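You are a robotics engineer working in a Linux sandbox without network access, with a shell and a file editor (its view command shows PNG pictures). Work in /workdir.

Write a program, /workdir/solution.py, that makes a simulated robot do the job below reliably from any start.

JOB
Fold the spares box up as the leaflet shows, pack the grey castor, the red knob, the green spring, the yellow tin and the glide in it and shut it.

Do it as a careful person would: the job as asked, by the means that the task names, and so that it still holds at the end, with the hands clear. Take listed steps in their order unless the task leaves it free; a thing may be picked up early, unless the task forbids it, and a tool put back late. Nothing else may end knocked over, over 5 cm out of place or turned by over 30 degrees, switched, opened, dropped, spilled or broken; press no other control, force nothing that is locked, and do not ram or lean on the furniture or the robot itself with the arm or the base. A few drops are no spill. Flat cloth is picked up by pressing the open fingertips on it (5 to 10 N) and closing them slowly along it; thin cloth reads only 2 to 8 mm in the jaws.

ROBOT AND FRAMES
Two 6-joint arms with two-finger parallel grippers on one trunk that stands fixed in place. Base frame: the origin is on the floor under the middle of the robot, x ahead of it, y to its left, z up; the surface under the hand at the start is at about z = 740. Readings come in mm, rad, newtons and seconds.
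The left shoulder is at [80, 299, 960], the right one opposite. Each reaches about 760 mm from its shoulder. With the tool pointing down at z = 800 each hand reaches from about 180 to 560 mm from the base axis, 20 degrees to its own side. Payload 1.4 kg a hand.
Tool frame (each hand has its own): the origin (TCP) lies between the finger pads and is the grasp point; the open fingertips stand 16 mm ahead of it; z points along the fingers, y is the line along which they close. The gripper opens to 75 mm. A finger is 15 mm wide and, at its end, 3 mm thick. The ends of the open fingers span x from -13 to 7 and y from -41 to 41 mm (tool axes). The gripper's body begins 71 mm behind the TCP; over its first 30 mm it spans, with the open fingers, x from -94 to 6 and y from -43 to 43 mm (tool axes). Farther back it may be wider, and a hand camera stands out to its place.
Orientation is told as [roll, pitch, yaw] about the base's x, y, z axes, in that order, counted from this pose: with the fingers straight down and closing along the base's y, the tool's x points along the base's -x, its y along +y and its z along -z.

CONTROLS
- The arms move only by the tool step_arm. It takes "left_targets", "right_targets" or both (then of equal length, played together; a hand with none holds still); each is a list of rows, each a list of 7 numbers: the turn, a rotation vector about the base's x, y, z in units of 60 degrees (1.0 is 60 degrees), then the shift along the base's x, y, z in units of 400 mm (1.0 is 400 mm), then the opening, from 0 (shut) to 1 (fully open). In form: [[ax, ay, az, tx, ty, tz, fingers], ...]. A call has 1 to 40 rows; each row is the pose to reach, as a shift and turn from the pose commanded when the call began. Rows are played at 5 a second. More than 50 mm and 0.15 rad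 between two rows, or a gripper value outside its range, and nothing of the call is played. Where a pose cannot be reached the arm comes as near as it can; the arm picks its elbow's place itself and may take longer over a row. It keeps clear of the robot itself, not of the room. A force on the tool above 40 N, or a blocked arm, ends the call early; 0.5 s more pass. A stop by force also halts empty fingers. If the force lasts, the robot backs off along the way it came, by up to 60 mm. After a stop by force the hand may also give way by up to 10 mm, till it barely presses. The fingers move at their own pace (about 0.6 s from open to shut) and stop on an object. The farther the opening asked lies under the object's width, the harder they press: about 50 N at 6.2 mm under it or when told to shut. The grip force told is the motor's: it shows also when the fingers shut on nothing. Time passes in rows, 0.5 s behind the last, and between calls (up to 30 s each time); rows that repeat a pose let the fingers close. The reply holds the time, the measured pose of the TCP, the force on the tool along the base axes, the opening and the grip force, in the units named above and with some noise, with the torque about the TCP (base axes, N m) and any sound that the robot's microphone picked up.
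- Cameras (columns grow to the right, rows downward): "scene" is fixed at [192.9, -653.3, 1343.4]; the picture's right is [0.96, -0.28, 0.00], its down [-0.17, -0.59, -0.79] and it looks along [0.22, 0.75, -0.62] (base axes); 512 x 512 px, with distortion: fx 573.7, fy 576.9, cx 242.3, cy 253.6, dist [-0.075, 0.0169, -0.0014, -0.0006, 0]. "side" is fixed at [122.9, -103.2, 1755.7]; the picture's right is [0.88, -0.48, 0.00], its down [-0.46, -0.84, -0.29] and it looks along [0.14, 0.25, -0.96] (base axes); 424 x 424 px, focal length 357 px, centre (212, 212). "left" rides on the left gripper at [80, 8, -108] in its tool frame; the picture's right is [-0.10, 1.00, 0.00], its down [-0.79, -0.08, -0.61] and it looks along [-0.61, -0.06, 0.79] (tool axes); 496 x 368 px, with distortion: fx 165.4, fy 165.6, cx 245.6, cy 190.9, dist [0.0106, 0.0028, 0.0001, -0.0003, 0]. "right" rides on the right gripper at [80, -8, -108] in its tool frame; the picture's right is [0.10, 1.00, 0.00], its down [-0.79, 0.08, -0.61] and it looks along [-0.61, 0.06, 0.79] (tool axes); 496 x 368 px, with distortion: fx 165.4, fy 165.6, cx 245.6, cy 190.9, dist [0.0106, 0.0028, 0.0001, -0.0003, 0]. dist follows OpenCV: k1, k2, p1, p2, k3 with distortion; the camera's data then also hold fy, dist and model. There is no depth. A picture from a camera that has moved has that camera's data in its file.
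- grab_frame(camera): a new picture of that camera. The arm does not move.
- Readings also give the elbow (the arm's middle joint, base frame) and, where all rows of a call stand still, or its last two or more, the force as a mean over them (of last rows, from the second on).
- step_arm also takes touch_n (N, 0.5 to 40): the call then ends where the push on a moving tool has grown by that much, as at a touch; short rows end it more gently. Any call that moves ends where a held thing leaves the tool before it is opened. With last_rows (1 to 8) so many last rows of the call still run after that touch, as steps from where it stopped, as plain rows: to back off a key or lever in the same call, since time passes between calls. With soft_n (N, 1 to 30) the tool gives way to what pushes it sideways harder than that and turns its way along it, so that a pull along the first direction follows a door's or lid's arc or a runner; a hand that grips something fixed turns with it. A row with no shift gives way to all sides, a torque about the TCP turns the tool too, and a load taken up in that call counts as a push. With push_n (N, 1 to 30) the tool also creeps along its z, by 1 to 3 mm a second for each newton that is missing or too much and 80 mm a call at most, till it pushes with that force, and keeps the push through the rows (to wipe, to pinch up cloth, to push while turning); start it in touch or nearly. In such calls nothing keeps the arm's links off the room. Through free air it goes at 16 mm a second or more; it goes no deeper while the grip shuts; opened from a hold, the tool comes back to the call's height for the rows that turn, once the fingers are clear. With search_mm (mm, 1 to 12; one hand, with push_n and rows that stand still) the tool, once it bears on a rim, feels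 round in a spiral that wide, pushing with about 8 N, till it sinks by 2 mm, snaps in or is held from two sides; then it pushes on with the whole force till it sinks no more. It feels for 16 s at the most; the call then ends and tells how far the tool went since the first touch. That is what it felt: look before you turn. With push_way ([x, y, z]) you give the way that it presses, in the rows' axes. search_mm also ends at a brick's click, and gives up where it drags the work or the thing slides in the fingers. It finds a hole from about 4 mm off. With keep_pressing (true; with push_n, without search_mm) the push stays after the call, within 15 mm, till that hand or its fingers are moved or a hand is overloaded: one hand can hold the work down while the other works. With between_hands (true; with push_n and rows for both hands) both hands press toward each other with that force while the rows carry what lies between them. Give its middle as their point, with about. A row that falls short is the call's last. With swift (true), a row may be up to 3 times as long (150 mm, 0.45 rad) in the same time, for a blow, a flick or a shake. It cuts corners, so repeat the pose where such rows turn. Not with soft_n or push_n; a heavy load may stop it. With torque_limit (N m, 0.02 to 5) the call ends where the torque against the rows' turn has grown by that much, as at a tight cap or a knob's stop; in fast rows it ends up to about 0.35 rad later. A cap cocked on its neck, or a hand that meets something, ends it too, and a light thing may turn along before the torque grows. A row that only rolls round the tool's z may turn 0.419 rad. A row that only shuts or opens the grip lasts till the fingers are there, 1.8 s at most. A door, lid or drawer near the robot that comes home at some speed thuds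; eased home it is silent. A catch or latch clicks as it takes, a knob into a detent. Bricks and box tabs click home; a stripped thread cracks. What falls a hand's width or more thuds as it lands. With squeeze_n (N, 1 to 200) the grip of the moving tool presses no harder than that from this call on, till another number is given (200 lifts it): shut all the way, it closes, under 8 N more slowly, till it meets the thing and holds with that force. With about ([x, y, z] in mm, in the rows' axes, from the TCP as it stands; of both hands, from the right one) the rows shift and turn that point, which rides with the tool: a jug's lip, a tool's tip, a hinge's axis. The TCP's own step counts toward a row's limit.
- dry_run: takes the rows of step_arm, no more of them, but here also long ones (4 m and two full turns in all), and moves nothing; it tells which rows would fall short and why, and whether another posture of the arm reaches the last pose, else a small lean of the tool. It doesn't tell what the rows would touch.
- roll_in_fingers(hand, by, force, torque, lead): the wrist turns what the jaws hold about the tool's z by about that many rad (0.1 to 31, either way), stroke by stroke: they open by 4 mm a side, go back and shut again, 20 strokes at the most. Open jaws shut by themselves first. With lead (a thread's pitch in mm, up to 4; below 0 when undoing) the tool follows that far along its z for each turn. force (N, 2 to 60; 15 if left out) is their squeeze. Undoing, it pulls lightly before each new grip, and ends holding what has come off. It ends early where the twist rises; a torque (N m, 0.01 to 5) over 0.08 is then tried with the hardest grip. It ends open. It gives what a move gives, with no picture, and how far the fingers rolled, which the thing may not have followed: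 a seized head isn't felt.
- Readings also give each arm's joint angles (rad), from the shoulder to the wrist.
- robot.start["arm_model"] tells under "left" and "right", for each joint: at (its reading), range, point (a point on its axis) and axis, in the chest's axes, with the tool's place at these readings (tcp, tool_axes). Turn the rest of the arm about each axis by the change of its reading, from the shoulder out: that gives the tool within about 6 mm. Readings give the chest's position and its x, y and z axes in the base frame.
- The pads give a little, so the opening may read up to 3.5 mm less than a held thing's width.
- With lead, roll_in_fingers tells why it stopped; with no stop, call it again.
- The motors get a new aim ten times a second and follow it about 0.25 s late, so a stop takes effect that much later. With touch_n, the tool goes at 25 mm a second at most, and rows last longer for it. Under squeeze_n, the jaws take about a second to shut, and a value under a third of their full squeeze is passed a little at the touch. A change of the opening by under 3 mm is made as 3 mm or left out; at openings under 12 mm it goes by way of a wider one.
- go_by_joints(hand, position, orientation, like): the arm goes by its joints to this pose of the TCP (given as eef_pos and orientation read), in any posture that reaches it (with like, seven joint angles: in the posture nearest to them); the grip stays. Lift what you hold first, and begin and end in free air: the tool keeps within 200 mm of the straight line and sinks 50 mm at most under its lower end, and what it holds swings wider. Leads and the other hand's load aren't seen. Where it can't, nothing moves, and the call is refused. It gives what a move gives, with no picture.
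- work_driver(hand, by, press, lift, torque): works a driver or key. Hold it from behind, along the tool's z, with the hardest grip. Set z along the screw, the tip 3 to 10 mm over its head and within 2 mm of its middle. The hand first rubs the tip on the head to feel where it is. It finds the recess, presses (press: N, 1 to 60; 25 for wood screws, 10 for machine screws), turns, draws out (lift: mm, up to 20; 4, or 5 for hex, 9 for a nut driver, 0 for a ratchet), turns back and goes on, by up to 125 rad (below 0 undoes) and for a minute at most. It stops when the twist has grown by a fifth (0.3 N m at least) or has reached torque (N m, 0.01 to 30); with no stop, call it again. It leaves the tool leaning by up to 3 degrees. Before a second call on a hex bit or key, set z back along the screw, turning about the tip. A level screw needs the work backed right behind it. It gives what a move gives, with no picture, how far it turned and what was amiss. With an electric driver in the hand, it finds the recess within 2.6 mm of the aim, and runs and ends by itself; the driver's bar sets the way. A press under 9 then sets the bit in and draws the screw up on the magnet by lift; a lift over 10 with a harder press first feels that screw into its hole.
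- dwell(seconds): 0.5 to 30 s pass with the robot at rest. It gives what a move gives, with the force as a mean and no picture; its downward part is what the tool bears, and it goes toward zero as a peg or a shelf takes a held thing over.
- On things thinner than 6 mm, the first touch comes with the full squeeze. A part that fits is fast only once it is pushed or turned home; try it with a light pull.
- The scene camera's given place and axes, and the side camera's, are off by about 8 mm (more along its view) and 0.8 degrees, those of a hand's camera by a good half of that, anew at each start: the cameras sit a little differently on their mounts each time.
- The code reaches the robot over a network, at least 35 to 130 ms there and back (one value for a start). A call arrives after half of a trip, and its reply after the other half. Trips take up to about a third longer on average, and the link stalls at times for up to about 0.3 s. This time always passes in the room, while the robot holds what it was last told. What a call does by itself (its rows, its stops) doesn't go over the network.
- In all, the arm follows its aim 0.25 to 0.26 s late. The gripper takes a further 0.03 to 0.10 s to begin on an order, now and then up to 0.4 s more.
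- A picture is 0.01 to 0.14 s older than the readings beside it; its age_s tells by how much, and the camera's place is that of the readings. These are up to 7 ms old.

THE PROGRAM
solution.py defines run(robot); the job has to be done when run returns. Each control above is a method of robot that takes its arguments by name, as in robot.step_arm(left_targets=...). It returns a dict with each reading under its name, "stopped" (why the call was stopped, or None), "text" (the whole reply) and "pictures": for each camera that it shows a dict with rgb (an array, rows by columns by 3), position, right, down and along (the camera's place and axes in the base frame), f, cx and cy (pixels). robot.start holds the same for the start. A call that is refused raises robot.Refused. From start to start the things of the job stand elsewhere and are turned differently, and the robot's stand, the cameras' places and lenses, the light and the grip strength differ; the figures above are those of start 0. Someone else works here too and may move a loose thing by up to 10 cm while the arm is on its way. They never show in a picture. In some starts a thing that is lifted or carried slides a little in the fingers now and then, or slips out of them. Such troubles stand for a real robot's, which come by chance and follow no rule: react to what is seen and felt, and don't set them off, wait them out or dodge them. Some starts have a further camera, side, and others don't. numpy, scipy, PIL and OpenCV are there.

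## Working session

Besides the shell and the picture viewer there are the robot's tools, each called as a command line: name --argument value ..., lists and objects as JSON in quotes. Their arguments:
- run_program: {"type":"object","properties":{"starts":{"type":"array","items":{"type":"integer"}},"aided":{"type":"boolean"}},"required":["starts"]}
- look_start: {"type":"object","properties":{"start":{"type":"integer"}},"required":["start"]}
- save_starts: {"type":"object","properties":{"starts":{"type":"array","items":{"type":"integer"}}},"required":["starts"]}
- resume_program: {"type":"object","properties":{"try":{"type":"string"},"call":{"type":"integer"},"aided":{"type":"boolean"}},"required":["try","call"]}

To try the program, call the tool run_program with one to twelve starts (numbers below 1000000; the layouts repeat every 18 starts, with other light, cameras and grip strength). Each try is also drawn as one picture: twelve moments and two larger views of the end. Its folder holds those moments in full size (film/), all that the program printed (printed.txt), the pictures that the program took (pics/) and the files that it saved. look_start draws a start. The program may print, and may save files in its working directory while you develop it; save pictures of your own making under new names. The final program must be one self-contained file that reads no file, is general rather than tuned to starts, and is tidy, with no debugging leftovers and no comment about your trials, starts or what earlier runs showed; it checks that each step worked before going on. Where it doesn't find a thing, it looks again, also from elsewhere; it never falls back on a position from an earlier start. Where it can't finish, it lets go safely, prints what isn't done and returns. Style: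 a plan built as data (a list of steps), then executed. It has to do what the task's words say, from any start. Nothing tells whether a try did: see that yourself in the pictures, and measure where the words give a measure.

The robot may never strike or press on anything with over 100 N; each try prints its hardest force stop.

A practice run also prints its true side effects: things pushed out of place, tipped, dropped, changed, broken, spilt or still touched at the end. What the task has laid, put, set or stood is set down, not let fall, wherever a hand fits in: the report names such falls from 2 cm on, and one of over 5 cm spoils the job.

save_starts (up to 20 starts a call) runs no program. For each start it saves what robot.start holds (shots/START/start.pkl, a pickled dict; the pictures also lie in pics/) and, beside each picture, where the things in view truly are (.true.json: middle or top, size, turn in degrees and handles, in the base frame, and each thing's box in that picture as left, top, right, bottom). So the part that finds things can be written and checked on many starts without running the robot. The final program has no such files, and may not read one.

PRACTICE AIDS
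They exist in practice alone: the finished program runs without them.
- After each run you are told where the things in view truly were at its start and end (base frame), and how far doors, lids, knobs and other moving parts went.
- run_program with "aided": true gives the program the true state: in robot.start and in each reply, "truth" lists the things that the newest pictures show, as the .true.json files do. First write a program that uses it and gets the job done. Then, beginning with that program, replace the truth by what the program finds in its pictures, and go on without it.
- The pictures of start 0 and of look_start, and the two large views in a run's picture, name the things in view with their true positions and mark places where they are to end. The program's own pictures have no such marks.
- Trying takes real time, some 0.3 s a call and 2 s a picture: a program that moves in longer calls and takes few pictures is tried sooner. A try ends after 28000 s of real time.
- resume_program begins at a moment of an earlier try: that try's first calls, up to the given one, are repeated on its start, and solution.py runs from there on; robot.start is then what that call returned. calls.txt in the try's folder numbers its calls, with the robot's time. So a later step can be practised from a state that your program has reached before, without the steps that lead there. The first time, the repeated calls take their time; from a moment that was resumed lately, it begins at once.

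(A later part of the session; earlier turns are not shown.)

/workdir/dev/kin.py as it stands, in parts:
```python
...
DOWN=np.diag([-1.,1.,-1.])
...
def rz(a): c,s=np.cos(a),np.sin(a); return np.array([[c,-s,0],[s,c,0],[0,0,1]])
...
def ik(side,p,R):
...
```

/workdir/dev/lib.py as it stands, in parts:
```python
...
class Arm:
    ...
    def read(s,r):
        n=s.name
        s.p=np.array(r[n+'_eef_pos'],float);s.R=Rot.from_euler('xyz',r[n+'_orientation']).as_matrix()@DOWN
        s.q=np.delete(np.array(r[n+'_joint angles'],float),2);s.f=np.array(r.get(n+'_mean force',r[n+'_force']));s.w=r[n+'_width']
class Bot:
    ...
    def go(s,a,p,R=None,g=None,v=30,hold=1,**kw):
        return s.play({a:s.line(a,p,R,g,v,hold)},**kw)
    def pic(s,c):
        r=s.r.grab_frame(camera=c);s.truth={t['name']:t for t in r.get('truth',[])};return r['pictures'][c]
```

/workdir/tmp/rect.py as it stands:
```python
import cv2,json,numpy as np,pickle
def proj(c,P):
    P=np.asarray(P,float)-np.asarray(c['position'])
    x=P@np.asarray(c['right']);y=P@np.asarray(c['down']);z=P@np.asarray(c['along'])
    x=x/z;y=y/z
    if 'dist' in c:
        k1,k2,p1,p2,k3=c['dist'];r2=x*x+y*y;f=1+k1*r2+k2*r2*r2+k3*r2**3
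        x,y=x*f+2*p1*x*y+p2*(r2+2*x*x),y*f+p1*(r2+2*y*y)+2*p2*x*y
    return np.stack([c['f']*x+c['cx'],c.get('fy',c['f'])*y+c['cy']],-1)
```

```bash
cd /workdir; head -24 runs/003_start0/printed.txt | cut -c1-200; cat > tmp/an.py <<'E'
import sys; sys.path.insert(0,'/workdir/dev')
from kin import *
import pickle,cv2
log=pickle.load(open('runs/003_start0/log.pkl','rb'))
prev=None
for l in log[9:29]:
    ap,aR,p,R,q,f=l['right'];qa=ik(-1,ap,aR);q2=ik(-1,p,R)
    if prev is not None: print('daim',np.round((qa-prev[0])*1000).astype(int),'dq',np.round((q-prev[1])*1000).astype(int),'lag',np.round((qa-q)*1000).astype(int),p-ap,f)
    prev=(qa,q)
pics=pickle.load(open('runs/003_start0/grip.pkl','rb'))
ims=[cv2.resize(p[3]['rgb'][:400,:,::-1],None,fx=1,fy=1) for p in pics]
for p in pics: print(p[:1],p[2])
cv2.imwrite('tmp/a.png',(np.vstack([np.hstack(ims[0:3]),np.hstack([ims[3],ims[4],ims[6]])])/255.)**.6*255)
E
python3 tmp/an.py
```

```text
770 [ 402.7 -329.5  772.6] [ 0.1 -0.5  1.5] [-1.  -8.5  0.2 -4.4 -4.8 -6. ]
768 [ 402.1 -329.6  771.5] [-1.6  0.2  1.5] [ -1.  -11.1  -1.2  -0.2  -4.8  -6. ]
766 [ 401.9 -330.3  768.8] [-1.1  0.2  1.8] [-2.  -7.8 -2.7  0.9 -4.8 -6. ]
764 [ 402.5 -330.3  768.1] [-1.   0.2  1.7] [ -2.  -10.6  -4.    3.   -4.8  -6. ]
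762 [ 403.5 -330.4  766.7] [-0.2 -0.   1.4] [ -2.  -11.4  -3.3   1.1  -4.8  -6. ]
760 [ 403.6 -330.2  764.5] [-0.1 -0.1  2.1] [ -2.  -11.2  -4.6   3.2  -4.8  -6. ]
758 [ 403.8 -330.7  762.2] [0.1 0.1 1.6] [ -2.  -11.   -5.7   2.2  -4.8  -6. ]
756 [ 404.  -330.5  760.5] [-0.1  0.1  1.4] [ -2.  -10.9  -4.9   1.2  -4.8  -6. ]
754 [ 403.4 -330.4  758.5] [0.6 0.2 1.3] [ -2.  -11.8  -2.9   2.2  -4.8  -6. ]
752 [ 403.5 -330.4  756.9] [-0.  -0.1  1.7] [ -2.  -13.8  -3.9   3.1  -4.8  -6. ]
750 [ 403.8 -330.6  755.2] [0.2 0.1 3.2] [ -2.  -12.8  -4.9   4.   -4.8  -6. ]
748 [ 403.9 -330.4  755. ] [-1.   0.1  4.1] [ -2.  -17.8  -5.7   8.   -4.8  -6. ]
746 [ 404.1 -330.1  754.8] [ 0.2 -0.1  5.2] [ -1.  -22.9  -6.6  13.8  -4.8  -6. ]
744 [ 403.9 -330.4  754.5] [-1.1  0.3  6.5] [ -2.  -26.9  -7.3  17.7  -4.8  -6. ]
742 [ 403.9 -330.1  754.4] [-0.9  0.3  7.4] [ -1.  -32.1  -8.   23.5  -4.8  -6. ]
740 [ 403.9 -330.   754.2] [-1.3 -0.1  8.6] [ -1.  -37.2  -8.7  29.3  -4.8  -6. ]
738 [ 403.9 -329.9  754.1] [-1.7 -0.1  8.8] [ -1.  -42.4  -9.2  35.1  -4.8  -6. ]
736 [ 403.9 -329.9  754. ] [-2.5 -0.3 10.1] [ -1.  -45.6  -9.8  40.8  -4.8  -6. ]
738 [ 403.9 -330.1  754. ] [-1.6  0.1  9.3] [ -1.  -40.4  -9.2  35.1  -4.8  -6. ]
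742 [ 403.9 -329.9  754.3] [-0.9 -0.5  7.1] [ -1.  -32.1  -8.   23.5  -4.8  -6. ]
746 [ 403.9 -329.9  754.7] [-0.2 -0.2  4.3] [ -1.  -21.9  -6.6  13.8  -4.8  -6. ]
750 [ 403.6 -330.2  755.1] [-0.8 -0.1  2.2] [ -1.  -12.8  -4.9   4.   -4.8  -6. ]
754 [ 403.6 -330.   755.4] [0.2 0.1 0.8] [-1.  -2.8 -3.9 -6.8 -4.8 -6. ]
758 [ 402.3 -329.9  755.9] [ 1.9 -0.2 -1.1] [ -1.    5.   -1.7 -12.8  -4.8  -6. ]
daim [-6 -4 10 -4 -1 -6] dq [ 0  0 10 -3  0  0] lag [-10   5   0   0 -13  -1] [0.5 0.8 1.3] [1.3 0.1 0.7]
daim [ -5  28 -47  20  -1  -5] dq [ -9  22 -36  14  -2  -4] lag [ -6  11 -11   6 -12  -2] [-0.9  0.2  0.6] [-3.2  1.2 -1. ]
daim [-20 -29  30   3  -3 -20] dq [-18  -7  19   1  -2 -16] lag [ -8 -11   0   9 -12  -7] [ 0.9  0.5 -4. ] [ 3.4 -0.5 -0.9]
daim [  80 -137   31   44  242 -422] dq [  69 -134   26   51  225 -424] lag [  3 -15   5   1   5  -5] [ 0.9 -0.1 -3.1] [ 2.4 -1.3 -1. ]
daim [ 13 -13  -9  23   3  13] dq [ 15 -12   0  16   2   7] lag [  1 -16  -4   8   6   1] [-0.4  0.3 -5.6] [ 2.8 -1.8 -0.7]
daim [ -4 -31  19  12  -1  -4] dq [ -3 -37  14  10   0   0] lag [  0 -10   1  10   5  -3] [ 2.4  0.5 -1.9] [ 3.5  0.  -0.7]
daim [-33  41 -20 -23  -6 -32] dq [-30  19  -2 -12   0 -29] lag [ -3  12 -17  -1  -2  -6] [-4.5  1.9 -0.5] [-4.2  1.5 -1.3]
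daim [  -5 -226  471 -302  -98 -935] dq [   2 -195  440 -295  -89 -927] lag [-10 -19  15  -8 -10 -14] [ 1.4  0.8 -1. ] [ 2.6 -0.1  1.3]
daim [-12 -20   5  16  -3 -12] dq [-11 -25  10   5  -2 -11] lag [-11 -14  10   3 -11 -15] [ 2.7  0.9 -0.6] [ 2.3 -0.1  0.5]
daim [-14   4  27 -30  -3 -13] dq [-10   0  27 -19  -1 -12] lag [-15 -10  10  -9 -14 -16] [0.9 1.6 0.3] [2.1 1.4 1.2]
daim [-17  17 -94  78  -4 -17] dq [-23   2 -77  70  -7 -21] lag [ -9   5  -7  -1 -11 -12] [-2.   1.2 -0.3] [-0.4  1.4 -0.9]
daim [ 215  482 -569  174   79  200] dq [ 197  477 -559  154   59  178] lag [  9  11 -17  20   9  11] [-0.2 -1.9 -0.2] [-3.1  0.1 -0.8]
daim [ -6 -16  15   1  -1  -6] dq [ 0 -2  0  7  0  0] lag [ 3 -3 -2 14  8  5] [ 2.6  0.5 -1.6] [ 0.6 -0.9  0.4]
daim [-1  1 -6  5  0 -1] dq [ 0  0 -5 19  0  0] lag [ 2 -3 -3  0  8  3] [-1.5  0.4 -2.2] [-2.3  0.5 -1.5]
daim [ 24   8 -61  53   4  23] dq [ 20   2 -66  50   4  19] lag [6 3 2 3 8 8] [ 1.7 -0.7  1.8] [-3.7  0.7 -0.2]
daim [ 342 -320  427  -25  -42  908] dq [ 340 -308  413   -7  -30  903] lag [  8  -9  16 -14  -4  12] [ 1.9 -2.7  1.5] [ 3.4  0.4 -0.4]
daim [ 11  -4 -14  18   1  11] dq [10 -6  0  6  0 10] lag [ 9 -7  2 -3 -3 13] [ 0.5 -3.  -0.9] [ 1.   0.1 -1. ]
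daim [  6   6 -17  10   1   6] dq [ 7  0 -8  7  0  7] lag [ 8 -1 -6  1 -3 12] [-0.5 -3.3 -1.3] [-0.7 -1.8 -1.2]
daim [ 19 -53  93 -40   2  19] dq [ 20 -39  71 -30   0  19] lag [  8 -15  15 -10  -1  13] [ 2.6 -2.1 -0.1] [ 3.2 -0.8  0. ]
(array([ 330.6, -280.7,  902.8]),) 75.0
(array([ 331.1, -280.3,  898.8]),) 75.0
(array([ 329.9, -279. ,  898.8]),) 75.0
(array([ 329.4, -279.2,  898.2]),) 0.0
(array([ 329.5, -280.9,  899.8]),) 0.0
(array([ 330.9, -281. ,  898.6]),) 0.0
(array([ 330.8, -279.7,  898.9]),) 75.0[ WARN:0@0.094] global loadsave.cpp:1063 imwrite_ Unsupported depth image for selected encoder is fallbacked to CV_8U.
```

View /workdir/tmp/a.png

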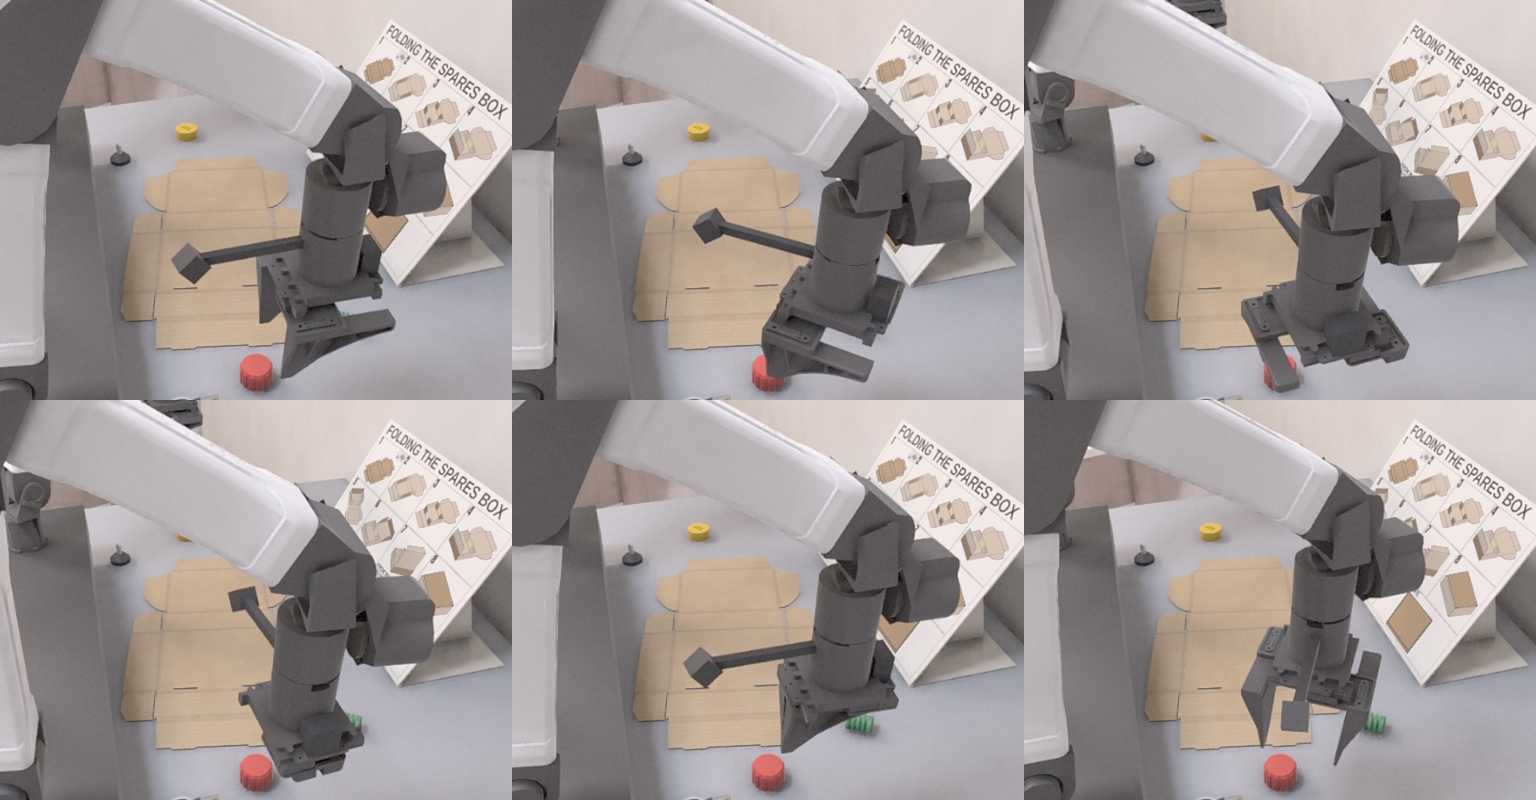

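```bash
cd /workdir; cat >> dev/lib.py <<'E'
    def angles(s,*cams):
        T={}
        for c in cams: s.pic(c);T.update(s.truth)
        b=T.get('spares box',{})
        return (b.get('centre'),b.get('yaw'),b.get('tilt'),{k[11:]:int(t['now']) for k,t in T.items() if k.startswith('spares') and 'now' in t and abs(t['now'])>0})
    def touch(s,a,p,R,depth=12,g=None):
        """p: expected TCP at contact"""
        s.go(a,p+[0,0,25],R,g);s.go(a,p+[0,0,8],v=10)
        for k in range(2):
            e=p-a.p;e[2]=0;s.go(a,a.ap+e-[0,0,2],hold=0)
        s.go(a,np.r_[a.ap[:2],p[2]-depth],v=4)
        return a.p.copy()
def ori(yaw,lx=0,ly=0):
    return Rot.from_rotvec(np.radians([ly,-lx,0])).as_matrix()@rz(np.radians(yaw))@DOWN
class Frame:
    def __init__(s,x,y,a): s.o=np.array([x,y,740.]);s.M=rz(np.radians(a))
    def tcp(s,tip,R,off=(0,0,16)): return s.o+s.M@tip-s.M@R@np.array(off)
    def tip(s,a,off=(0,0,16)): return s.M.T@(a.p+a.R@np.array(off)-s.o)
E
cat > solution.py <<'E'
import sys; sys.path.insert(0,'/workdir/dev')
from lib import *
def run(robot):
    B=Bot(robot);L,R=B.L,B.R
    F=Frame(341,47,-12)
    B.go(L,[300,300,900],ori(-40),0)
    o=ori(60,10,20);B.go(R,F.tcp([30,-50,80],o),F.M@o,0)
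    B.touch(R,F.tcp([30,-50,3],o),F.M@o,20);print('hold',F.tip(R),R.f)
    o=ori(-90,20,-15);Rw=F.M@o
    B.go(L,F.tcp([-162,30,80],o),Rw,0)
    B.touch(L,F.tcp([-162,30,0],o),Rw,7);t=F.tip(L);print('down',t,L.f);B.pic('left')
    z=t[2]
    for x,h in [(-152,-6),(-144,-6),(-136,-6),(-132,0),(-130,6),(-128,12),(-126,20),(-120,30),(-110,40),(-95,42)]:
        B.go(L,F.tcp([x,30,z+h],o),v=5);print(x,h,F.tip(L),F.M.T@L.f,B.angles('left'))
    for x,h in [(-80,40),(-65,30),(-58,20)]:
        B.go(L,F.tcp([x,30,z+h],o),v=5);print(x,h,F.tip(L),F.M.T@L.f,B.angles('left'))
        B.go(L,F.tcp([x-30,30,z+h+20],o),v=10);B.go(L,F.tcp([-135,30,z+45],o),v=10);print('  back',B.angles('left','scene'))
        B.go(L,F.tcp([-95,30,z+42],o),v=10)
E
```

```text
(no output)
```

run_program --starts '[0]' --aided true

```text
start 0: the program ran to its end; ended at 56 s after 55 calls; force stops 0; side effects: spares pack is still touched; picture: runs/004_start0/film.png
truly, at the start (base frame, mm): spares box middle [341.0, 47.0, 741.0], turned -12.0 degrees; grey castor middle [250.0, -250.0, 760.0], turned -85.0 degrees; spares box inside top [341.0, 48.0, 743.0], turned -12.0 degrees; red knob middle [332.0, -204.0, 756.0], turned -166.0 degrees; green spring middle [482.0, -152.0, 753.0], turned -127.0 degrees; yellow tin middle [367.0, 466.0, 751.0], turned -59.0 degrees; glide middle [216.0, 402.0, 760.0], turned -35.0 degrees; spares box lid middle [382.0, 244.0, 741.0], turned to 0.0 degrees (shut 90.0, open 0.0); spares box lid flap middle [402.0, 335.0, 741.0], turned to 0.0 degrees (shut 90.0, open 0.0); spares box inner wall middle [308.0, -113.0, 741.0], turned to -0.0 degrees (shut 90.0, open 0.0); spares box left lid wing middle [273.0, 270.0, 741.0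], turned to 0.0 degrees (shut 90.0, open 0.0); spares box wall top middle [314.0, -84.0, 741.0], turned to -0.0 degrees (shut 90.0, open 0.0); spares box front wall middle [320.0, -55.0, 741.0], turned to -0.0 degrees (shut 90.0, open 0.0); spares box right lid wing middle [493.0, 224.0, 741.0], turned to 0.0 degrees (shut 90.0, open 0.0); spares box back wall middle [362.0, 148.0, 741.0], turned to -0.0 degrees (shut 90.0, open 0.0); grey castor wheels middle [227.0, -252.0, 760.0], turned to -0.0 degrees (shut 0.0, open 360.0)
truly, at the end (base frame, mm): spares box middle [342.0, 47.0, 741.0], turned -12.0 degrees; grey castor middle [250.0, -250.0, 760.0], turned -85.0 degrees; spares box inside top [342.0, 49.0, 743.0], turned -12.0 degrees; red knob middle [332.0, -204.0, 756.0], turned -166.0 degrees; green spring middle [482.0, -152.0, 753.0], turned -127.0 degrees; yellow tin middle [367.0, 466.0, 751.0], turned -59.0 degrees; glide middle [216.0, 402.0, 760.0], turned -35.0 degrees; spares box front wall middle [321.0, -54.0, 741.0], turned to 0.0 degrees (shut 90.0, open 0.0); spares box wall top middle [315.0, -83.0, 742.0], turned to -0.0 degrees (shut 90.0, open 0.0); spares box right front ear middle [441.0, -78.0, 742.0], turned to 0.0 degrees (shut 90.0, open 0.0); spares box inner wall middle [309.0, -112.0, 742.0], turned to -0.0 degrees (shut 90.0, open 0.0); spares box right side middle [462.0, 22.0, 741.0], turned to 0.0 degrees (shut 90.0, open 0.0); spares box left front ear middle [200.0, -28.0, 741.0], turned to 0.0 degrees (shut 90.0, open 0.0); spares box left side middle [221.0, 72.0, 742.0], turned to 0.0 degrees (shut 90.0, open 0.0); spares box back wall middle [363.0, 149.0, 742.0], turned to 0.0 degrees (shut 90.0, open 0.0); spares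 box right back ear middle [483.0, 123.0, 742.0], turned to 0.0 degrees (shut 90.0, open 0.0)
truly, parts that move: spares box lid turns from 90 (shut) to 0 (open) degrees: 0 at the start, 0 to 0 on the way, 0 at the end; spares box lid flap turns from 90 (shut) to 0 (open) degrees: 0 at the start, 0 to 0 on the way, 0 at the end; spares box inner wall turns from 90 (shut) to 0 (open) degrees: -0 at the start, -0 to -0 on the way, -0 at the end; spares box left lid wing turns from 90 (shut) to 0 (open) degrees: 0 at the start, 0 to 0 on the way, -0 at the end; spares box wall top turns from 90 (shut) to 0 (open) degrees: -0 at the start, -0 to -0 on the way, -0 at the end; spares box front wall turns from 90 (shut) to 0 (open) degrees: -0 at the start, -0 to -0 on the way, 0 at the end; spares box right lid wing turns from 90 (shut) to 0 (open) degrees: 0 at the start, 0 to 0 on the way, 0 at the end; spares box back wall turns from 90 (shut) to 0 (open) degrees: -0 at the start, -0 to -0 on the way, 0 at the end
hold [ 30.1 -49.9   7.3] [-4.3 -4.6 15.6]
   !! None ["left hand out of reach, approached as far as the arm can: row 9 (row 9: the arm would meet the robot's body; short by 5.0 mm and 0.035 rad)"]
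   !! None ["left hand out of reach, approached as far as the arm can: row 1 (row 1: the arm would meet the robot's body; short by 29.0 mm and 0.0 rad)"]
   !! None ["left hand out of reach, approached as far as the arm can: row 1 (row 1: the arm would meet the robot's body; short by 8.0 mm and 0.0 rad)"]
   !! None ["left hand out of reach, approached as far as the arm can: row 1 (row 1: the arm would meet the robot's body; short by 4.0 mm and 0.0 rad)"]
   !! None ["left hand out of reach, approached as far as the arm can: row 1 (row 1: the arm would meet the robot's body; short by 3.0 mm and 0.0 rad)"]
down [-160.5   32.4   81.9] [1.3 0.4 1.5]
-152 -6 [-148.7   40.5  161.6] [-0.8 -0.8 -1.9] ([341.0, 47.0, 741.0], -12.0, 0, {})
-144 -6 [-141.9   42.1  162.7] [-2.4  1.3 -1.4] ([341.0, 47.0, 741.0], -12.0, 0, {})
-136 -6 [-134.5   42.2  163.2] [-2.9  1.6 -1.8] ([341.0, 47.0, 741.0], -12.0, 0, {})
-132 0 [-129.    40.1  169.3] [-2.2  1.4 -2.5] ([341.0, 47.0, 741.0], -12.0, 0, {})
-130 6 [-126.6   40.   174.8] [-1.4  1.9 -2.6] ([341.0, 47.0, 741.0], -12.0, 0, {})
-128 12 [-124.2   39.9  180.7] [-2.5  1.4 -1.6] ([341.0, 47.0, 741.0], -12.0, 0, {})
-126 20 [-122.7   39.5  188.4] [-3.   0.5 -1.9] ([341.0, 47.0, 741.0], -12.0, 0, {})
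-120 30 [-115.9   39.7  197.6] [-1.6 -0.2 -1.4] ([341.0, 47.0, 741.0], -12.0, 0, {})
-110 40 [-105.5   40.2  208.7] [-2.5  0.9 -1.8] ([341.0, 47.0, 741.0], -12.0, 0, {})
-95 42 [-92.3  41.8 209.9] [-3.  -0.6 -1.4] ([341.0, 47.0, 741.0], -12.0, 0, {})
-80 40 [-78.6  41.9 207. ] [-1.9  1.6 -1.2] ([341.0, 47.0, 741.0], -12.0, 0, {})
  back ([341.0, 47.0, 741.0], -12.0, 0, {})
-65 30 [-64.1  41.7 198.8] [-2.3  0.6 -0.7] ([342.0, 47.0, 741.0], -12.0, 0, {})
  back ([342.0, 47.0, 741.0], -12.0, 0, {})
-58 20 [-57.1  42.2 187.8] [-3.5  0.9 -0.8] ([342.0, 47.0, 741.0], -12.0, 0, {})
  back ([342.0, 47.0, 741.0], -12.0, 0, {})
```

```bash
cd /workdir; python3 - <<'E'
s=open('solution.py').read()
s=s.replace("F=Frame(341,47,-12)","""F=Frame(379,-30,-9)
    def ok(a,p,Rr,g):
        r=robot.dry_run(**{a.name+'_targets':[[*(Rot.from_matrix(Rr@a.aR.T).as_rotvec()/(np.pi/3)),*((np.array(p)-a.ap)/400),g]]})
        return r['text']
    for yaw,lx,z,g in ((-90,0,756,0),(-90,0,756,1),(-90,20,756,0),(-60,0,756,0),(0,0,756,0),(0,0,790,0),(0,0,700,0),(-90,0,800,0)):
        lo,hi=100,330;t=''
        for k in range(6):
            m=(lo+hi)/2;tt=ok(L,[m,30,z],ori(yaw,lx),g)
            if 'every' in tt: hi=m
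            else: lo=m;t=tt
        print(yaw,lx,z,g,hi,t[20:90])""")
open('solution.py','w').write(s)
E
```

```text
(no output)
```

run_program --starts '[3]' --aided true

```text
start 3: the program ran to its end; ended at 56 s after 103 calls; force stops 0; side effects: spares pack is still touched; picture: runs/005_start3/film.png
truly, at the start (base frame, mm): spares box middle [379.0, -30.0, 741.0], turned -9.0 degrees; grey castor middle [250.0, -300.0, 760.0], turned -85.0 degrees; spares box inside top [379.0, -29.0, 743.0], turned -9.0 degrees; red knob middle [244.0, -422.0, 756.0], turned 60.0 degrees; green spring middle [480.0, -285.0, 753.0], turned -114.0 degrees; yellow tin middle [268.0, 298.0, 751.0], turned 123.0 degrees; glide middle [410.0, 393.0, 760.0], turned 107.0 degrees; spares box left back ear middle [273.0, 90.0, 741.0], turned to 0.0 degrees (shut 90.0, open 0.0); spares box left side middle [257.0, -11.0, 741.0], turned to 0.0 degrees (shut 90.0, open 0.0); spares box inner wall middle [353.0, -191.0, 741.0], turned to -0.0 degrees (shut 90.0, open 0.0); grey castor wheels middle [227.0, -302.0, 760.0], turned to -0.0 degrees (shut 0.0, open 360.0); spares box wall top middle [358.0, -162.0, 741.0], turned to -0.0 degrees (shut 90.0, open 0.0); spares box front wall middle [362.0, -132.0, 741.0], turned to -0.0 degrees (shut 90.0, open 0.0); spares box back wall middle [395.0, 72.0, 741.0], turned to -0.0 degrees (shut 90.0, open 0.0); spares box left front ear middle [241.0, -113.0, 741.0], turned to -0.0 degrees (shut 90.0, open 0.0); spares box left lid wing middle [300.0, 189.0, 741.0], turned to 0.0 degrees (shut 90.0, open 0.0)
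truly, at the end (base frame, mm): spares box middle [379.0, -30.0, 741.0], turned -9.0 degrees; grey castor middle [250.0, -300.0, 760.0], turned -85.0 degrees; spares box inside top [379.0, -28.0, 743.0], turned -9.0 degrees; red knob middle [244.0, -422.0, 756.0], turned 60.0 degrees; green spring middle [480.0, -285.0, 753.0], turned -114.0 degrees; yellow tin middle [268.0, 298.0, 751.0], turned 123.0 degrees; glide middle [410.0, 393.0, 760.0], turned 107.0 degrees; spares box front wall middle [363.0, -132.0, 741.0], turned to 0.0 degrees (shut 90.0, open 0.0); spares box wall top middle [359.0, -161.0, 742.0], turned to -0.0 degrees (shut 90.0, open 0.0); spares box right front ear middle [485.0, -150.0, 741.0], turned to 0.0 degrees (shut 90.0, open 0.0); spares box right side middle [501.0, -49.0, 741.0], turned to 0.0 degrees (shut 90.0, open 0.0); spares box inner wall middle [354.0, -190.0, 742.0], turned to -0.0 degrees (shut 90.0, open 0.0); spares box left front ear middle [242.0, -112.0, 741.0], turned to 0.0 degrees (shut 90.0, open 0.0); spares box left side middle [258.0, -11.0, 741.0], turned to 0.0 degrees (shut 90.0, open 0.0); spares box back wall middle [395.0, 72.0, 741.0], turned to 0.0 degrees (shut 90.0, open 0.0); spares box right back ear middle [517.0, 52.0, 742.0], turned to 0.0 degrees (shut 90.0, open 0.0)
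truly, parts that move: spares box left back ear turns from 90 (shut) to 0 (open) degrees: 0 at the start, 0 to 0 on the way, 0 at the end; spares box left side turns from 90 (shut) to 0 (open) degrees: 0 at the start, 0 to 0 on the way, 0 at the end; spares box inner wall turns from 90 (shut) to 0 (open) degrees: -0 at the start, -0 to -0 on the way, -0 at the end; grey castor wheels turns from 0 (shut) to 360 (open) degrees: -0 at the start, -0 to -0 on the way, -0 at the end; spares box wall top turns from 90 (shut) to 0 (open) degrees: -0 at the start, -0 to -0 on the way, -0 at the end; spares box front wall turns from 90 (shut) to 0 (open) degrees: -0 at the start, -0 to -0 on the way, 0 at the end; spares box back wall turns from 90 (shut) to 0 (open) degrees: -0 at the start, -0 to -0 on the way, 0 at the end; spares box left front ear turns from 90 (shut) to 0 (open) degrees: -0 at the start, -0 to -0 on the way, 0 at the end
-90 0 756 0 229.375  short: row 1 (row 1: the arm would meet the robot's body; short by 8.
-90 0 756 1 229.375  short: row 1 (row 1: the arm would meet the robot's body; short by 8.
-90 20 756 0 247.34375  short: row 1 (row 1: the arm would meet the robot's body; short by 6.
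-60 0 756 0 222.1875  short: row 1 (row 1: the arm would meet the robot's body; short by 11
0 0 756 0 171.875  short: row 1 (row 1: the arm would meet the robot's body; short by 10
0 0 790 0 171.875  short: row 1 (row 1: the arm would meet the robot's body; short by 6.
0 0 700 0 268.90625  short: row 1 (row 1: the arm would meet the robot's body; short by 40
-90 0 800 0 229.375  short: row 1 (row 1: the arm would meet the robot's body; short by 4.
hold [ 30.4 -49.2   1. ] [-5.  -2.6 11.7]
   !! None ["left hand out of reach, approached as far as the arm can: row 1 (row 1: the arm would meet the robot's body; short by 3.0 mm and 0.0 rad)"]
   !! None ["left hand out of reach, approached as far as the arm can: row 1 (row 1: the arm would meet the robot's body; short by 9.0 mm and 0.0 rad)"]
   !! None ["left hand out of reach, approached as far as the arm can: row 1 (row 1: the arm would meet the robot's body; short by 4.0 mm and 0.0 rad)"]
down [-161.7   29.1   58.5] [1.  0.  1.4]
-152 -6 [-152.6   31.5  110.3] [-0.2 -1.4 -2.3] ([379.0, -30.0, 741.0], -9.0, 0, {})
-144 -6 [-145.    31.2  113.9] [-1.8  2.  -0.1] ([379.0, -30.0, 741.0], -9.0, 0, {})
-136 -6 [-137.6   31.1  115.4] [-2.2  2.2 -0.9] ([379.0, -30.0, 741.0], -9.0, 0, {})
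-132 0 [-133.1   30.   120.6] [-2.1  2.  -1.2] ([379.0, -30.0, 741.0], -9.0, 0, {})
-130 6 [-131.5   30.6  124.8] [-0.9  0.6 -1.1] ([379.0, -30.0, 741.0], -9.0, 0, {})
-128 12 [-129.    31.8  128.2] [-0.  -0.4 -2.1] ([379.0, -30.0, 741.0], -9.0, 0, {})
-126 20 [-127.5   31.7  135.9] [-1.  -0.7 -1.1] ([379.0, -30.0, 741.0], -9.0, 0, {})
-120 30 [-121.6   30.8  146.1] [-1.6  2.7 -1.2] ([379.0, -30.0, 741.0], -9.0, 0, {})
-110 40 [-110.2   30.2  159.4] [-1.4  0.7 -1.5] ([379.0, -30.0, 741.0], -9.0, 0, {})
-95 42 [-95.   30.1 163.6] [-2.5  1.4 -0.3] ([379.0, -30.0, 741.0], -9.0, 0, {})
-80 40 [-81.1  31.1 161.8] [-3.   1.6 -0.6] ([379.0, -30.0, 741.0], -9.0, 0, {})
  back ([379.0, -30.0, 741.0], -9.0, 0, {})
-65 30 [-69.   32.2 150.8] [-3.2  1.6 -0.7] ([379.0, -30.0, 741.0], -9.0, 0, {})
  back ([379.0, -30.0, 741.0], -9.0, 0, {})
-58 20 [-61.5  31.7 140.8] [-4.4  2.6 -1.6] ([379.0, -30.0, 741.0], -9.0, 0, {})
  back ([379.0, -30.0, 741.0], -9.0, 0, {})
```

```bash
cd /workdir; cp solution.py dev/exp1.py; cat > solution.py <<'E'
import sys,re; sys.path.insert(0,'/workdir/dev')
from lib import *
def run(robot):
    B=Bot(robot);L,R=B.L,B.R
    B.go(R,[300,-450,950],ori(0),0)
    B.go(L,[350,150,900],ori(-30),0)
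    out=open('scan.txt','w')
    def scan(a,y,z,Rr,g):
        rows=[[*(Rot.from_matrix(Rr@a.aR.T).as_rotvec()/(np.pi/3)),*((np.array([x,y,z])-a.ap)/400),g] for x in range(330,130,-5)]
        t=robot.dry_run(**{a.name+'_targets':rows})['text']
        m=re.search(r'row (\d+): ([^;]*)',t)
        return (335-5*int(m[1]),m[2][-9:]) if m else ('ok',t[:20])
    t=time.time()
    for yaw,lx in ((0,0),(-30,0),(-60,0),(-90,0),(-120,0),(-90,20),(-90,-20),(0,20),(40,0)):
        for y in (30,150,300):
            print(yaw,lx,y,[scan(L,y,z,ori(yaw,lx),0) for z in (720,756,790,830,870,910)],file=out)
    print(time.time()-t)
    B.pic('side');B.pic('scene')
E
```

```text
(no output)
```

run_program --starts '[6]'

```text
start 6: the program ran to its end; ended at 15 s after 166 calls; force stops 0; side effects: none; picture: runs/006_start6/film.png
truly, at the start (base frame, mm): spares box middle [499.0, -163.0, 741.0], turned -2.0 degrees; grey castor middle [400.0, -400.0, 760.0], turned -85.0 degrees; spares box inside top [499.0, -161.0, 743.0], turned -2.0 degrees; red knob middle [696.0, -206.0, 756.0], turned 164.0 degrees; green spring middle [550.0, -446.0, 753.0], turned -159.0 degrees; yellow tin middle [391.0, 208.0, 751.0], turned -20.0 degrees; glide middle [525.0, 245.0, 760.0], turned -133.0 degrees; spares box left front ear middle [373.0, -261.0, 741.0], turned to -0.0 degrees (shut 90.0, open 0.0); grey castor wheels middle [377.0, -402.0, 760.0], turned to -0.0 degrees (shut 0.0, open 360.0); spares box left side middle [376.0, -159.0, 741.0], turned to 0.0 degrees (shut 90.0, open 0.0); spares box front wall middle [496.0, -266.0, 741.0], turned to -0.0 degrees (shut 90.0, open 0.0); spares box wall top middle [495.0, -296.0, 741.0], turned to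 -0.0 degrees (shut 90.0, open 0.0); spares box left lid wing middle [393.0, 45.0, 741.0], turned to 0.0 degrees (shut 90.0, open 0.0); spares box inner wall middle [494.0, -325.0, 741.0], turned to -0.0 degrees (shut 90.0, open 0.0); spares box left back ear middle [379.0, -56.0, 741.0], turned to 0.0 degrees (shut 90.0, open 0.0); spares box lid middle [505.0, 39.0, 741.0], turned to 0.0 degrees (shut 90.0, open 0.0)
truly, at the end (base frame, mm): spares box middle [499.0, -163.0, 741.0], turned -2.0 degrees; grey castor middle [400.0, -400.0, 760.0], turned -85.0 degrees; spares box inside top [499.0, -161.0, 743.0], turned -2.0 degrees; red knob middle [696.0, -206.0, 756.0], turned 164.0 degrees; green spring middle [550.0, -446.0, 753.0], turned -159.0 degrees; yellow tin middle [391.0, 208.0, 751.0], turned -20.0 degrees; glide middle [525.0, 245.0, 760.0], turned -133.0 degrees; spares box left lid wing middle [393.0, 45.0, 741.0], turned to 0.0 degrees (shut 90.0, open 0.0); grey castor wheels middle [377.0, -402.0, 760.0], turned to -0.0 degrees (shut 0.0, open 360.0); spares box lid flap middle [508.0, 132.0, 741.0], turned to 0.0 degrees (shut 90.0, open 0.0); spares box lid middle [505.0, 39.0, 741.0], turned to 0.0 degrees (shut 90.0, open 0.0); spares box left back ear middle [379.0, -56.0, 741.0], turned to 0.0 degrees (shut 90.0, open 0.0); spares box left front ear middle [373.0, -261.0, 741.0], turned to -0.0 degrees (shut 90.0, open 0.0); spares box back wall middle [502.0, -59.0, 741.0], turned to -0.0 degrees (shut 90.0, open 0.0); spares box inner wall middle [494.0, -325.0, 741.0], turned to -0.0 degrees (shut 90.0, open 0.0); spares box wall top middle [495.0, -296.0, 741.0], turned to -0.0 degrees (shut 90.0, open 0.0)
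truly, parts that move: spares box left front ear turns from 90 (shut) to 0 (open) degrees: -0 at the start, -0 to -0 on the way, -0 at the end; grey castor wheels turns from 0 (shut) to 360 (open) degrees: -0 at the start, -0 to -0 on the way, -0 at the end; spares box left side turns from 90 (shut) to 0 (open) degrees: 0 at the start, 0 to 0 on the way, 0 at the end; spares box front wall turns from 90 (shut) to 0 (open) degrees: -0 at the start, -0 to -0 on the way, -0 at the end; spares box wall top turns from 90 (shut) to 0 (open) degrees: -0 at the start, -0 to -0 on the way, -0 at the end; spares box left lid wing turns from 90 (shut) to 0 (open) degrees: 0 at the start, 0 to 0 on the way, 0 at the end; spares box inner wall turns from 90 (shut) to 0 (open) degrees: -0 at the start, -0 to -0 on the way, -0 at the end; spares box left back ear turns from 90 (shut) to 0 (open) degrees: 0 at the start, 0 to 0 on the way, 0 at the end
91.38092803955078
```

```bash
cd /workdir; cat runs/006_start6/scan.txt | tr -d "'(" | sed 's/ot.s body/B/g;s/ot"s body/B/g'; python3 - <<'E'
import sys; sys.path.insert(0,'/workdir/tmp')
from rect import *
import pickle
# triangulate shelf corners from scene pictures
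def ray(c,uv):
    K=np.array([[c['f'],0,c['cx']],[0,c.get('fy',c['f']),c['cy']],[0,0,1]])
    x,y=cv2.undistortPoints(np.float32([[uv]]),K,np.array(c.get('dist',np.zeros(5))))[0,0]
    d=x*c['right']+y*c['down']+c['along'];return c['position'],d/np.linalg.norm(d)
def tri(obs):
    A=np.zeros((3,3));b=np.zeros(3)
    for i,uv in obs:
        o,d=ray(pickle.load(open(f'shots/{i}/start.pkl','rb'))['pictures']['scene'],uv);M=np.eye(3)-np.outer(d,d);A+=M;b+=M@o
    return np.linalg.solve(A,b).round()
print('front-left top',tri([(1,(457,322)),(4,(268,431)),(11,(266,372)),(13,(213,412)),(3,(136,413))]))
print('front-left bottom',tri([(1,(444,348)),(4,(268,460)),(11,(266,400)),(13,(214,440))]))
print('back-left top',tri([(4,(467,497)),(11,(459,402)),(13,(365,475)),(3,(222,489))]))
E
```

```text
0 0 30 [260, "ots body"), 165, "ots body"), 165, "ots body"), 165, "ots body"), 165, "ots body"), ok, every row is in reac)]
0 0 150 [260, "ots body"), 165, "ots body"), 165, "ots body"), 165, "ots body"), 165, "ots body"), ok, every row is in reac)]
0 0 300 [260, "ots body"), 200, "ots body"), 200, "ots body"), 225, "ots body"), 220, "ots body"), 200, "ots body")]
-30 0 30 [245, "ots body"), 180, "ots body"), 180, "ots body"), 170, "ots body"), 165, "ots body"), ok, every row is in reac)]
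-30 0 150 [245, "ots body"), 180, "ots body"), 180, "ots body"), 170, "ots body"), 165, "ots body"), ok, every row is in reac)]
-30 0 300 [245, "ots body"), 185, "ots body"), 180, "ots body"), 180, "ots body"), 170, "ots body"), 150, "ots body")]
-60 0 30 [210, "ots body"), 195, "ots body"), 190, "ots body"), 175, "ots body"), 165, "ots body"), ok, every row is in reac)]
-60 0 150 [210, "ots body"), 195, "ots body"), 190, "ots body"), 175, "ots body"), 165, "ots body"), ok, every row is in reac)]
-60 0 300 [210, "ots body"), 195, "ots body"), 190, "ots body"), 175, "ots body"), 165, "ots body"), 150, "ots body")]
-90 0 30 [200, "ots body"), 200, "ots body"), 195, "ots body"), 170, "ots body"), 160, "ots body"), ok, every row is in reac)]
-90 0 150 [200, "ots body"), 200, "ots body"), 195, "ots body"), 170, "ots body"), 160, "ots body"), ok, every row is in reac)]
-90 0 300 [200, "ots body"), 200, "ots body"), 195, "ots body"), 170, "ots body"), 160, "ots body"), 155, "ots body")]
-120 0 30 [240, "ots body"), 240, "ots body"), 225, "ots body"), 195, "ots body"), 165, "ots body"), ok, every row is in reac)]
-120 0 150 [240, "ots body"), 240, "ots body"), 225, "ots body"), 195, "ots body"), 165, "ots body"), ok, every row is in reac)]
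-120 0 300 [240, "ots body"), 240, "ots body"), 225, "ots body"), 195, "ots body"), 185, "ots body"), 170, "ots body")]
-90 20 30 [240, "ots body"), 230, "ots body"), 230, "ots body"), 185, "ots body"), 155, "ots body"), ok, every row is in reac)]
-90 20 150 [240, "ots body"), 230, "ots body"), 230, "ots body"), 185, "ots body"), 155, "ots body"), ok, every row is in reac)]
-90 20 300 [240, "ots body"), 230, "ots body"), 230, "ots body"), 195, "ots body"), 180, "ots body"), 180, "ots body")]
-90 -20 30 [175, "ots body"), 175, "ots body"), 165, "ots body"), 165, "ots body"), 165, "ots body"), 330, shoulder))]
-90 -20 150 [175, "ots body"), 175, "ots body"), 165, "ots body"), 165, "ots body"), 165, "ots body"), ok, every row is in reac)]
-90 -20 300 [175, "ots body"), 175, "ots body"), 165, "ots body"), 165, "ots body"), 165, "ots body"), ok, every row is in reac)]
0 20 30 [295, "ots body"), 295, "ots body"), 275, "ots body"), 175, "ots body"), 160, "ots body"), ok, every row is in reac)]
0 20 150 [295, "ots body"), 295, "ots body"), 275, "ots body"), 175, "ots body"), 160, "ots body"), ok, every row is in reac)]
0 20 300 [295, "ots body"), 295, "ots body"), 275, "ots body"), 245, "ots body"), 260, "ots body"), 250, "ots body")]
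40 0 30 [250, "ots body"), 185, "ots body"), 180, "ots body"), 170, "ots body"), 165, "ots body"), ok, every row is in reac)]
40 0 150 [250, "ots body"), 185, "ots body"), 180, "ots body"), 170, "ots body"), 165, "ots body"), ok, every row is in reac)]
40 0 300 [250, "ots body"), 185, "ots body"), 180, "ots body"), 185, "ots body"), 170, "ots body"), 140, "ots body")]
front-left top [155. 426. 853.]
front-left bottom [154. 428. 794.]
back-left top [-83. 422. 853.]
```

```bash
cd /workdir; python3 - <<'E'
s=open('dev/exp1.py').read()
a=s.index("F=Frame(379");b=s.index("    B.go(L,[300,300,900]")
s=s[:a]+"F=Frame(447,-7,-8)\n"+s[b:]
open('solution.py','w').write(s)
E
```

```text
(no output)
```

run_program --starts '[13]' --aided true

```text
start 13: the program ran to its end; ended at 54 s after 55 calls; force stops 0; side effects: spares pack is still touched; picture: runs/007_start13/film.png
truly, at the start (base frame, mm): spares box middle [447.0, -7.0, 741.0], turned -8.0 degrees; grey castor middle [350.0, -300.0, 760.0], turned -85.0 degrees; spares box inside top [447.0, -6.0, 743.0], turned -8.0 degrees; red knob middle [505.0, -276.0, 756.0], turned -177.0 degrees; green spring middle [330.0, -375.0, 753.0], turned -130.0 degrees; yellow tin middle [299.0, 302.0, 751.0], turned 9.0 degrees; glide middle [272.0, 389.0, 760.0], turned 79.0 degrees; spares box left back ear middle [340.0, 112.0, 741.0], turned to 0.0 degrees (shut 90.0, open 0.0); spares box inner wall middle [423.0, -168.0, 741.0], turned to -0.0 degrees (shut 90.0, open 0.0); spares box wall top middle [427.0, -139.0, 741.0], turned to -0.0 degrees (shut 90.0, open 0.0); spares box left front ear middle [310.0, -91.0, 741.0], turned to -0.0 degrees (shut 90.0, open 0.0); spares box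 front wall middle [432.0, -110.0, 741.0], turned to -0.0 degrees (shut 90.0, open 0.0); spares box left side middle [325.0, 11.0, 741.0], turned to 0.0 degrees (shut 90.0, open 0.0); grey castor wheels middle [327.0, -302.0, 760.0], turned to -0.0 degrees (shut 0.0, open 360.0); spares box left lid wing middle [366.0, 211.0, 741.0], turned to 0.0 degrees (shut 90.0, open 0.0); spares box back wall middle [462.0, 95.0, 741.0], turned to -0.0 degrees (shut 90.0, open 0.0)
truly, at the end (base frame, mm): spares box middle [454.0, -6.0, 741.0], turned -8.0 degrees; grey castor middle [350.0, -300.0, 760.0], turned -85.0 degrees; spares box inside top [455.0, -4.0, 743.0], turned -8.0 degrees; red knob middle [505.0, -276.0, 756.0], turned -177.0 degrees; green spring middle [330.0, -375.0, 753.0], turned -130.0 degrees; yellow tin middle [299.0, 302.0, 751.0], turned 9.0 degrees; glide middle [272.0, 389.0, 760.0], turned 79.0 degrees; spares box front wall middle [439.0, -108.0, 742.0], turned to 0.0 degrees (shut 90.0, open 0.0); spares box left side middle [333.0, 12.0, 741.0], turned to 0.0 degrees (shut 90.0, open 0.0); spares box wall top middle [435.0, -137.0, 742.0], turned to -0.0 degrees (shut 90.0, open 0.0); spares box left back ear middle [348.0, 114.0, 742.0], turned to 0.0 degrees (shut 90.0, open 0.0); spares box right front ear middle [561.0, -125.0, 742.0], turned to 0.1 degrees (shut 90.0, open 0.0); spares box inner wall middle [431.0, -166.0, 742.0], turned to -0.0 degrees (shut 90.0, open 0.0); spares box right side middle [576.0, -24.0, 742.0], turned to 0.0 degrees (shut 90.0, open 0.0); spares box back wall middle [469.0, 96.0, 741.0], turned to 0.0 degrees (shut 90.0, open 0.0); spares box left front ear middle [318.0, -89.0, 742.0], turned to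 0.0 degrees (shut 90.0, open 0.0)
truly, parts that move: spares box left back ear turns from 90 (shut) to 0 (open) degrees: 0 at the start, 0 to 0 on the way, 0 at the end; spares box inner wall turns from 90 (shut) to 0 (open) degrees: -0 at the start, -0 to -0 on the way, -0 at the end; spares box wall top turns from 90 (shut) to 0 (open) degrees: -0 at the start, -0 to -0 on the way, -0 at the end; spares box left front ear turns from 90 (shut) to 0 (open) degrees: -0 at the start, -0 to 0.1 on the way, 0 at the end; spares box front wall turns from 90 (shut) to 0 (open) degrees: -0 at the start, -0 to -0 on the way, 0 at the end; spares box left side turns from 90 (shut) to 0 (open) degrees: 0 at the start, 0 to 0 on the way, 0 at the end; grey castor wheels turns from 0 (shut) to 360 (open) degrees: -0 at the start, -0 to -0 on the way, -0 at the end; spares box left lid wing turns from 90 (shut) to 0 (open) degrees: 0 at the start, 0 to 0 on the way, 0 at the end
hold [ 31.5 -48.5   4.2] [-2.5 -1.7  8.5]
down [-163.    31.8    2.8] [-4.1  3.  11.9]
-152 -6 [-162.    32.4    2.7] [-7.8  3.5 11. ] ([447.0, -7.0, 741.0], -8.0, 0, {})
-144 -6 [-161.2   32.9    2.6] [-11.5   2.1  15.7] ([447.0, -7.0, 741.0], -8.0, 0, {})
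-136 -6 [-160.8   33.     2.5] [-13.3   1.5  17.9] ([447.0, -7.0, 741.0], -8.0, 0, {})
-132 0 [-153.4   33.     3.1] [-8.9  2.2  9.9] ([449.0, -7.0, 741.0], -9.0, 0, {'right front ear': 0, 'left front ear': 0})
-130 6 [-150.5   35.     3.6] [-5.2  2.3  2.9] ([452.0, -6.0, 741.0], -9.0, 0, {'right front ear': 0, 'left front ear': 0})
-128 12 [-147.2   34.1    6.3] [-4.7  1.2  1.9] ([454.0, -6.0, 741.0], -8.0, 0, {'right front ear': 0, 'left front ear': 0})
-126 20 [-131.3   29.8   17.2] [-0.7 -0.5 -2.5] ([454.0, -6.0, 741.0], -8.0, 0, {'right front ear': 0})
-120 30 [-124.8   31.9   26.6] [-1.2  0.4 -2.6] ([454.0, -6.0, 741.0], -8.0, 0, {'right front ear': 0})
-110 40 [-113.8   31.6   37.3] [-1.  -1.1 -2.6] ([454.0, -6.0, 741.0], -8.0, 0, {'right front ear': 0})
-95 42 [-95.4  28.1  48. ] [-3.   1.7  0.6] ([454.0, -6.0, 741.0], -8.0, 0, {'right front ear': 0})
-80 40 [-80.5  29.1  44.8] [-2.2  1.6  1.8] ([454.0, -6.0, 741.0], -8.0, 0, {'right front ear': 0})
  back ([454.0, -6.0, 741.0], -8.0, 0, {'right front ear': 0})
-65 30 [-65.8  29.8  35.1] [-3.  -0.   0.9] ([454.0, -6.0, 741.0], -8.0, 0, {'right front ear': 0})
  back ([454.0, -6.0, 741.0], -8.0, 0, {'right front ear': 0})
-58 20 [-60.   30.2  25.3] [-2.9  1.3 -0.1] ([454.0, -6.0, 741.0], -8.0, 0, {'right front ear': 0})
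  back ([454.0, -6.0, 741.0], -8.0, 0, {'right front ear': 0})
```

```bash
cd /workdir; cat > tmp/mont.py <<'E'
import sys,cv2,glob,numpy as np
# mont.py run cam idx,idx.. [x0,y0,x1,y1] [scale] [cols]
run=sorted(glob.glob(f'/workdir/runs/{sys.argv[1]}*'))[-1];fs=sorted(glob.glob(f'{run}/pics/*_{sys.argv[2]}.png'),key=lambda f:int(f.split('/')[-1].split('_')[0]))
print(len(fs))
idx=[int(i) for i in sys.argv[3].split(',')] if sys.argv[3]!='all' else range(len(fs))
c=[int(i) for i in sys.argv[4].split(',')] if len(sys.argv)>4 and sys.argv[4]!='-' else [0,0,999,999]
s=float(sys.argv[5]) if len(sys.argv)>5 else 1;n=int(sys.argv[6]) if len(sys.argv)>6 else 3
ims=[]
for i in idx:
    im=cv2.resize(cv2.imread(fs[i])[c[1]:c[3],c[0]:c[2]],None,fx=s,fy=s,interpolation=cv2.INTER_CUBIC if s>1 else cv2.INTER_AREA)
    im=((im/255.)**.8*255).astype('u1')
    cv2.putText(im,f"{i}:"+fs[i].split('/')[-1][:-4],(5,15),0,.5,(0,255,0),1);ims.append(im)
while len(ims)%n: ims.append(ims[0]*0)
cv2.imwrite('/workdir/tmp/a.png',np.vstack([np.hstack(ims[k:k+n]) for k in range(0,len(ims),n)]))
E
python3 tmp/mont.py 007 left 1,4,5,6,7,8 190,130,300,220 4
```

```text
18
```

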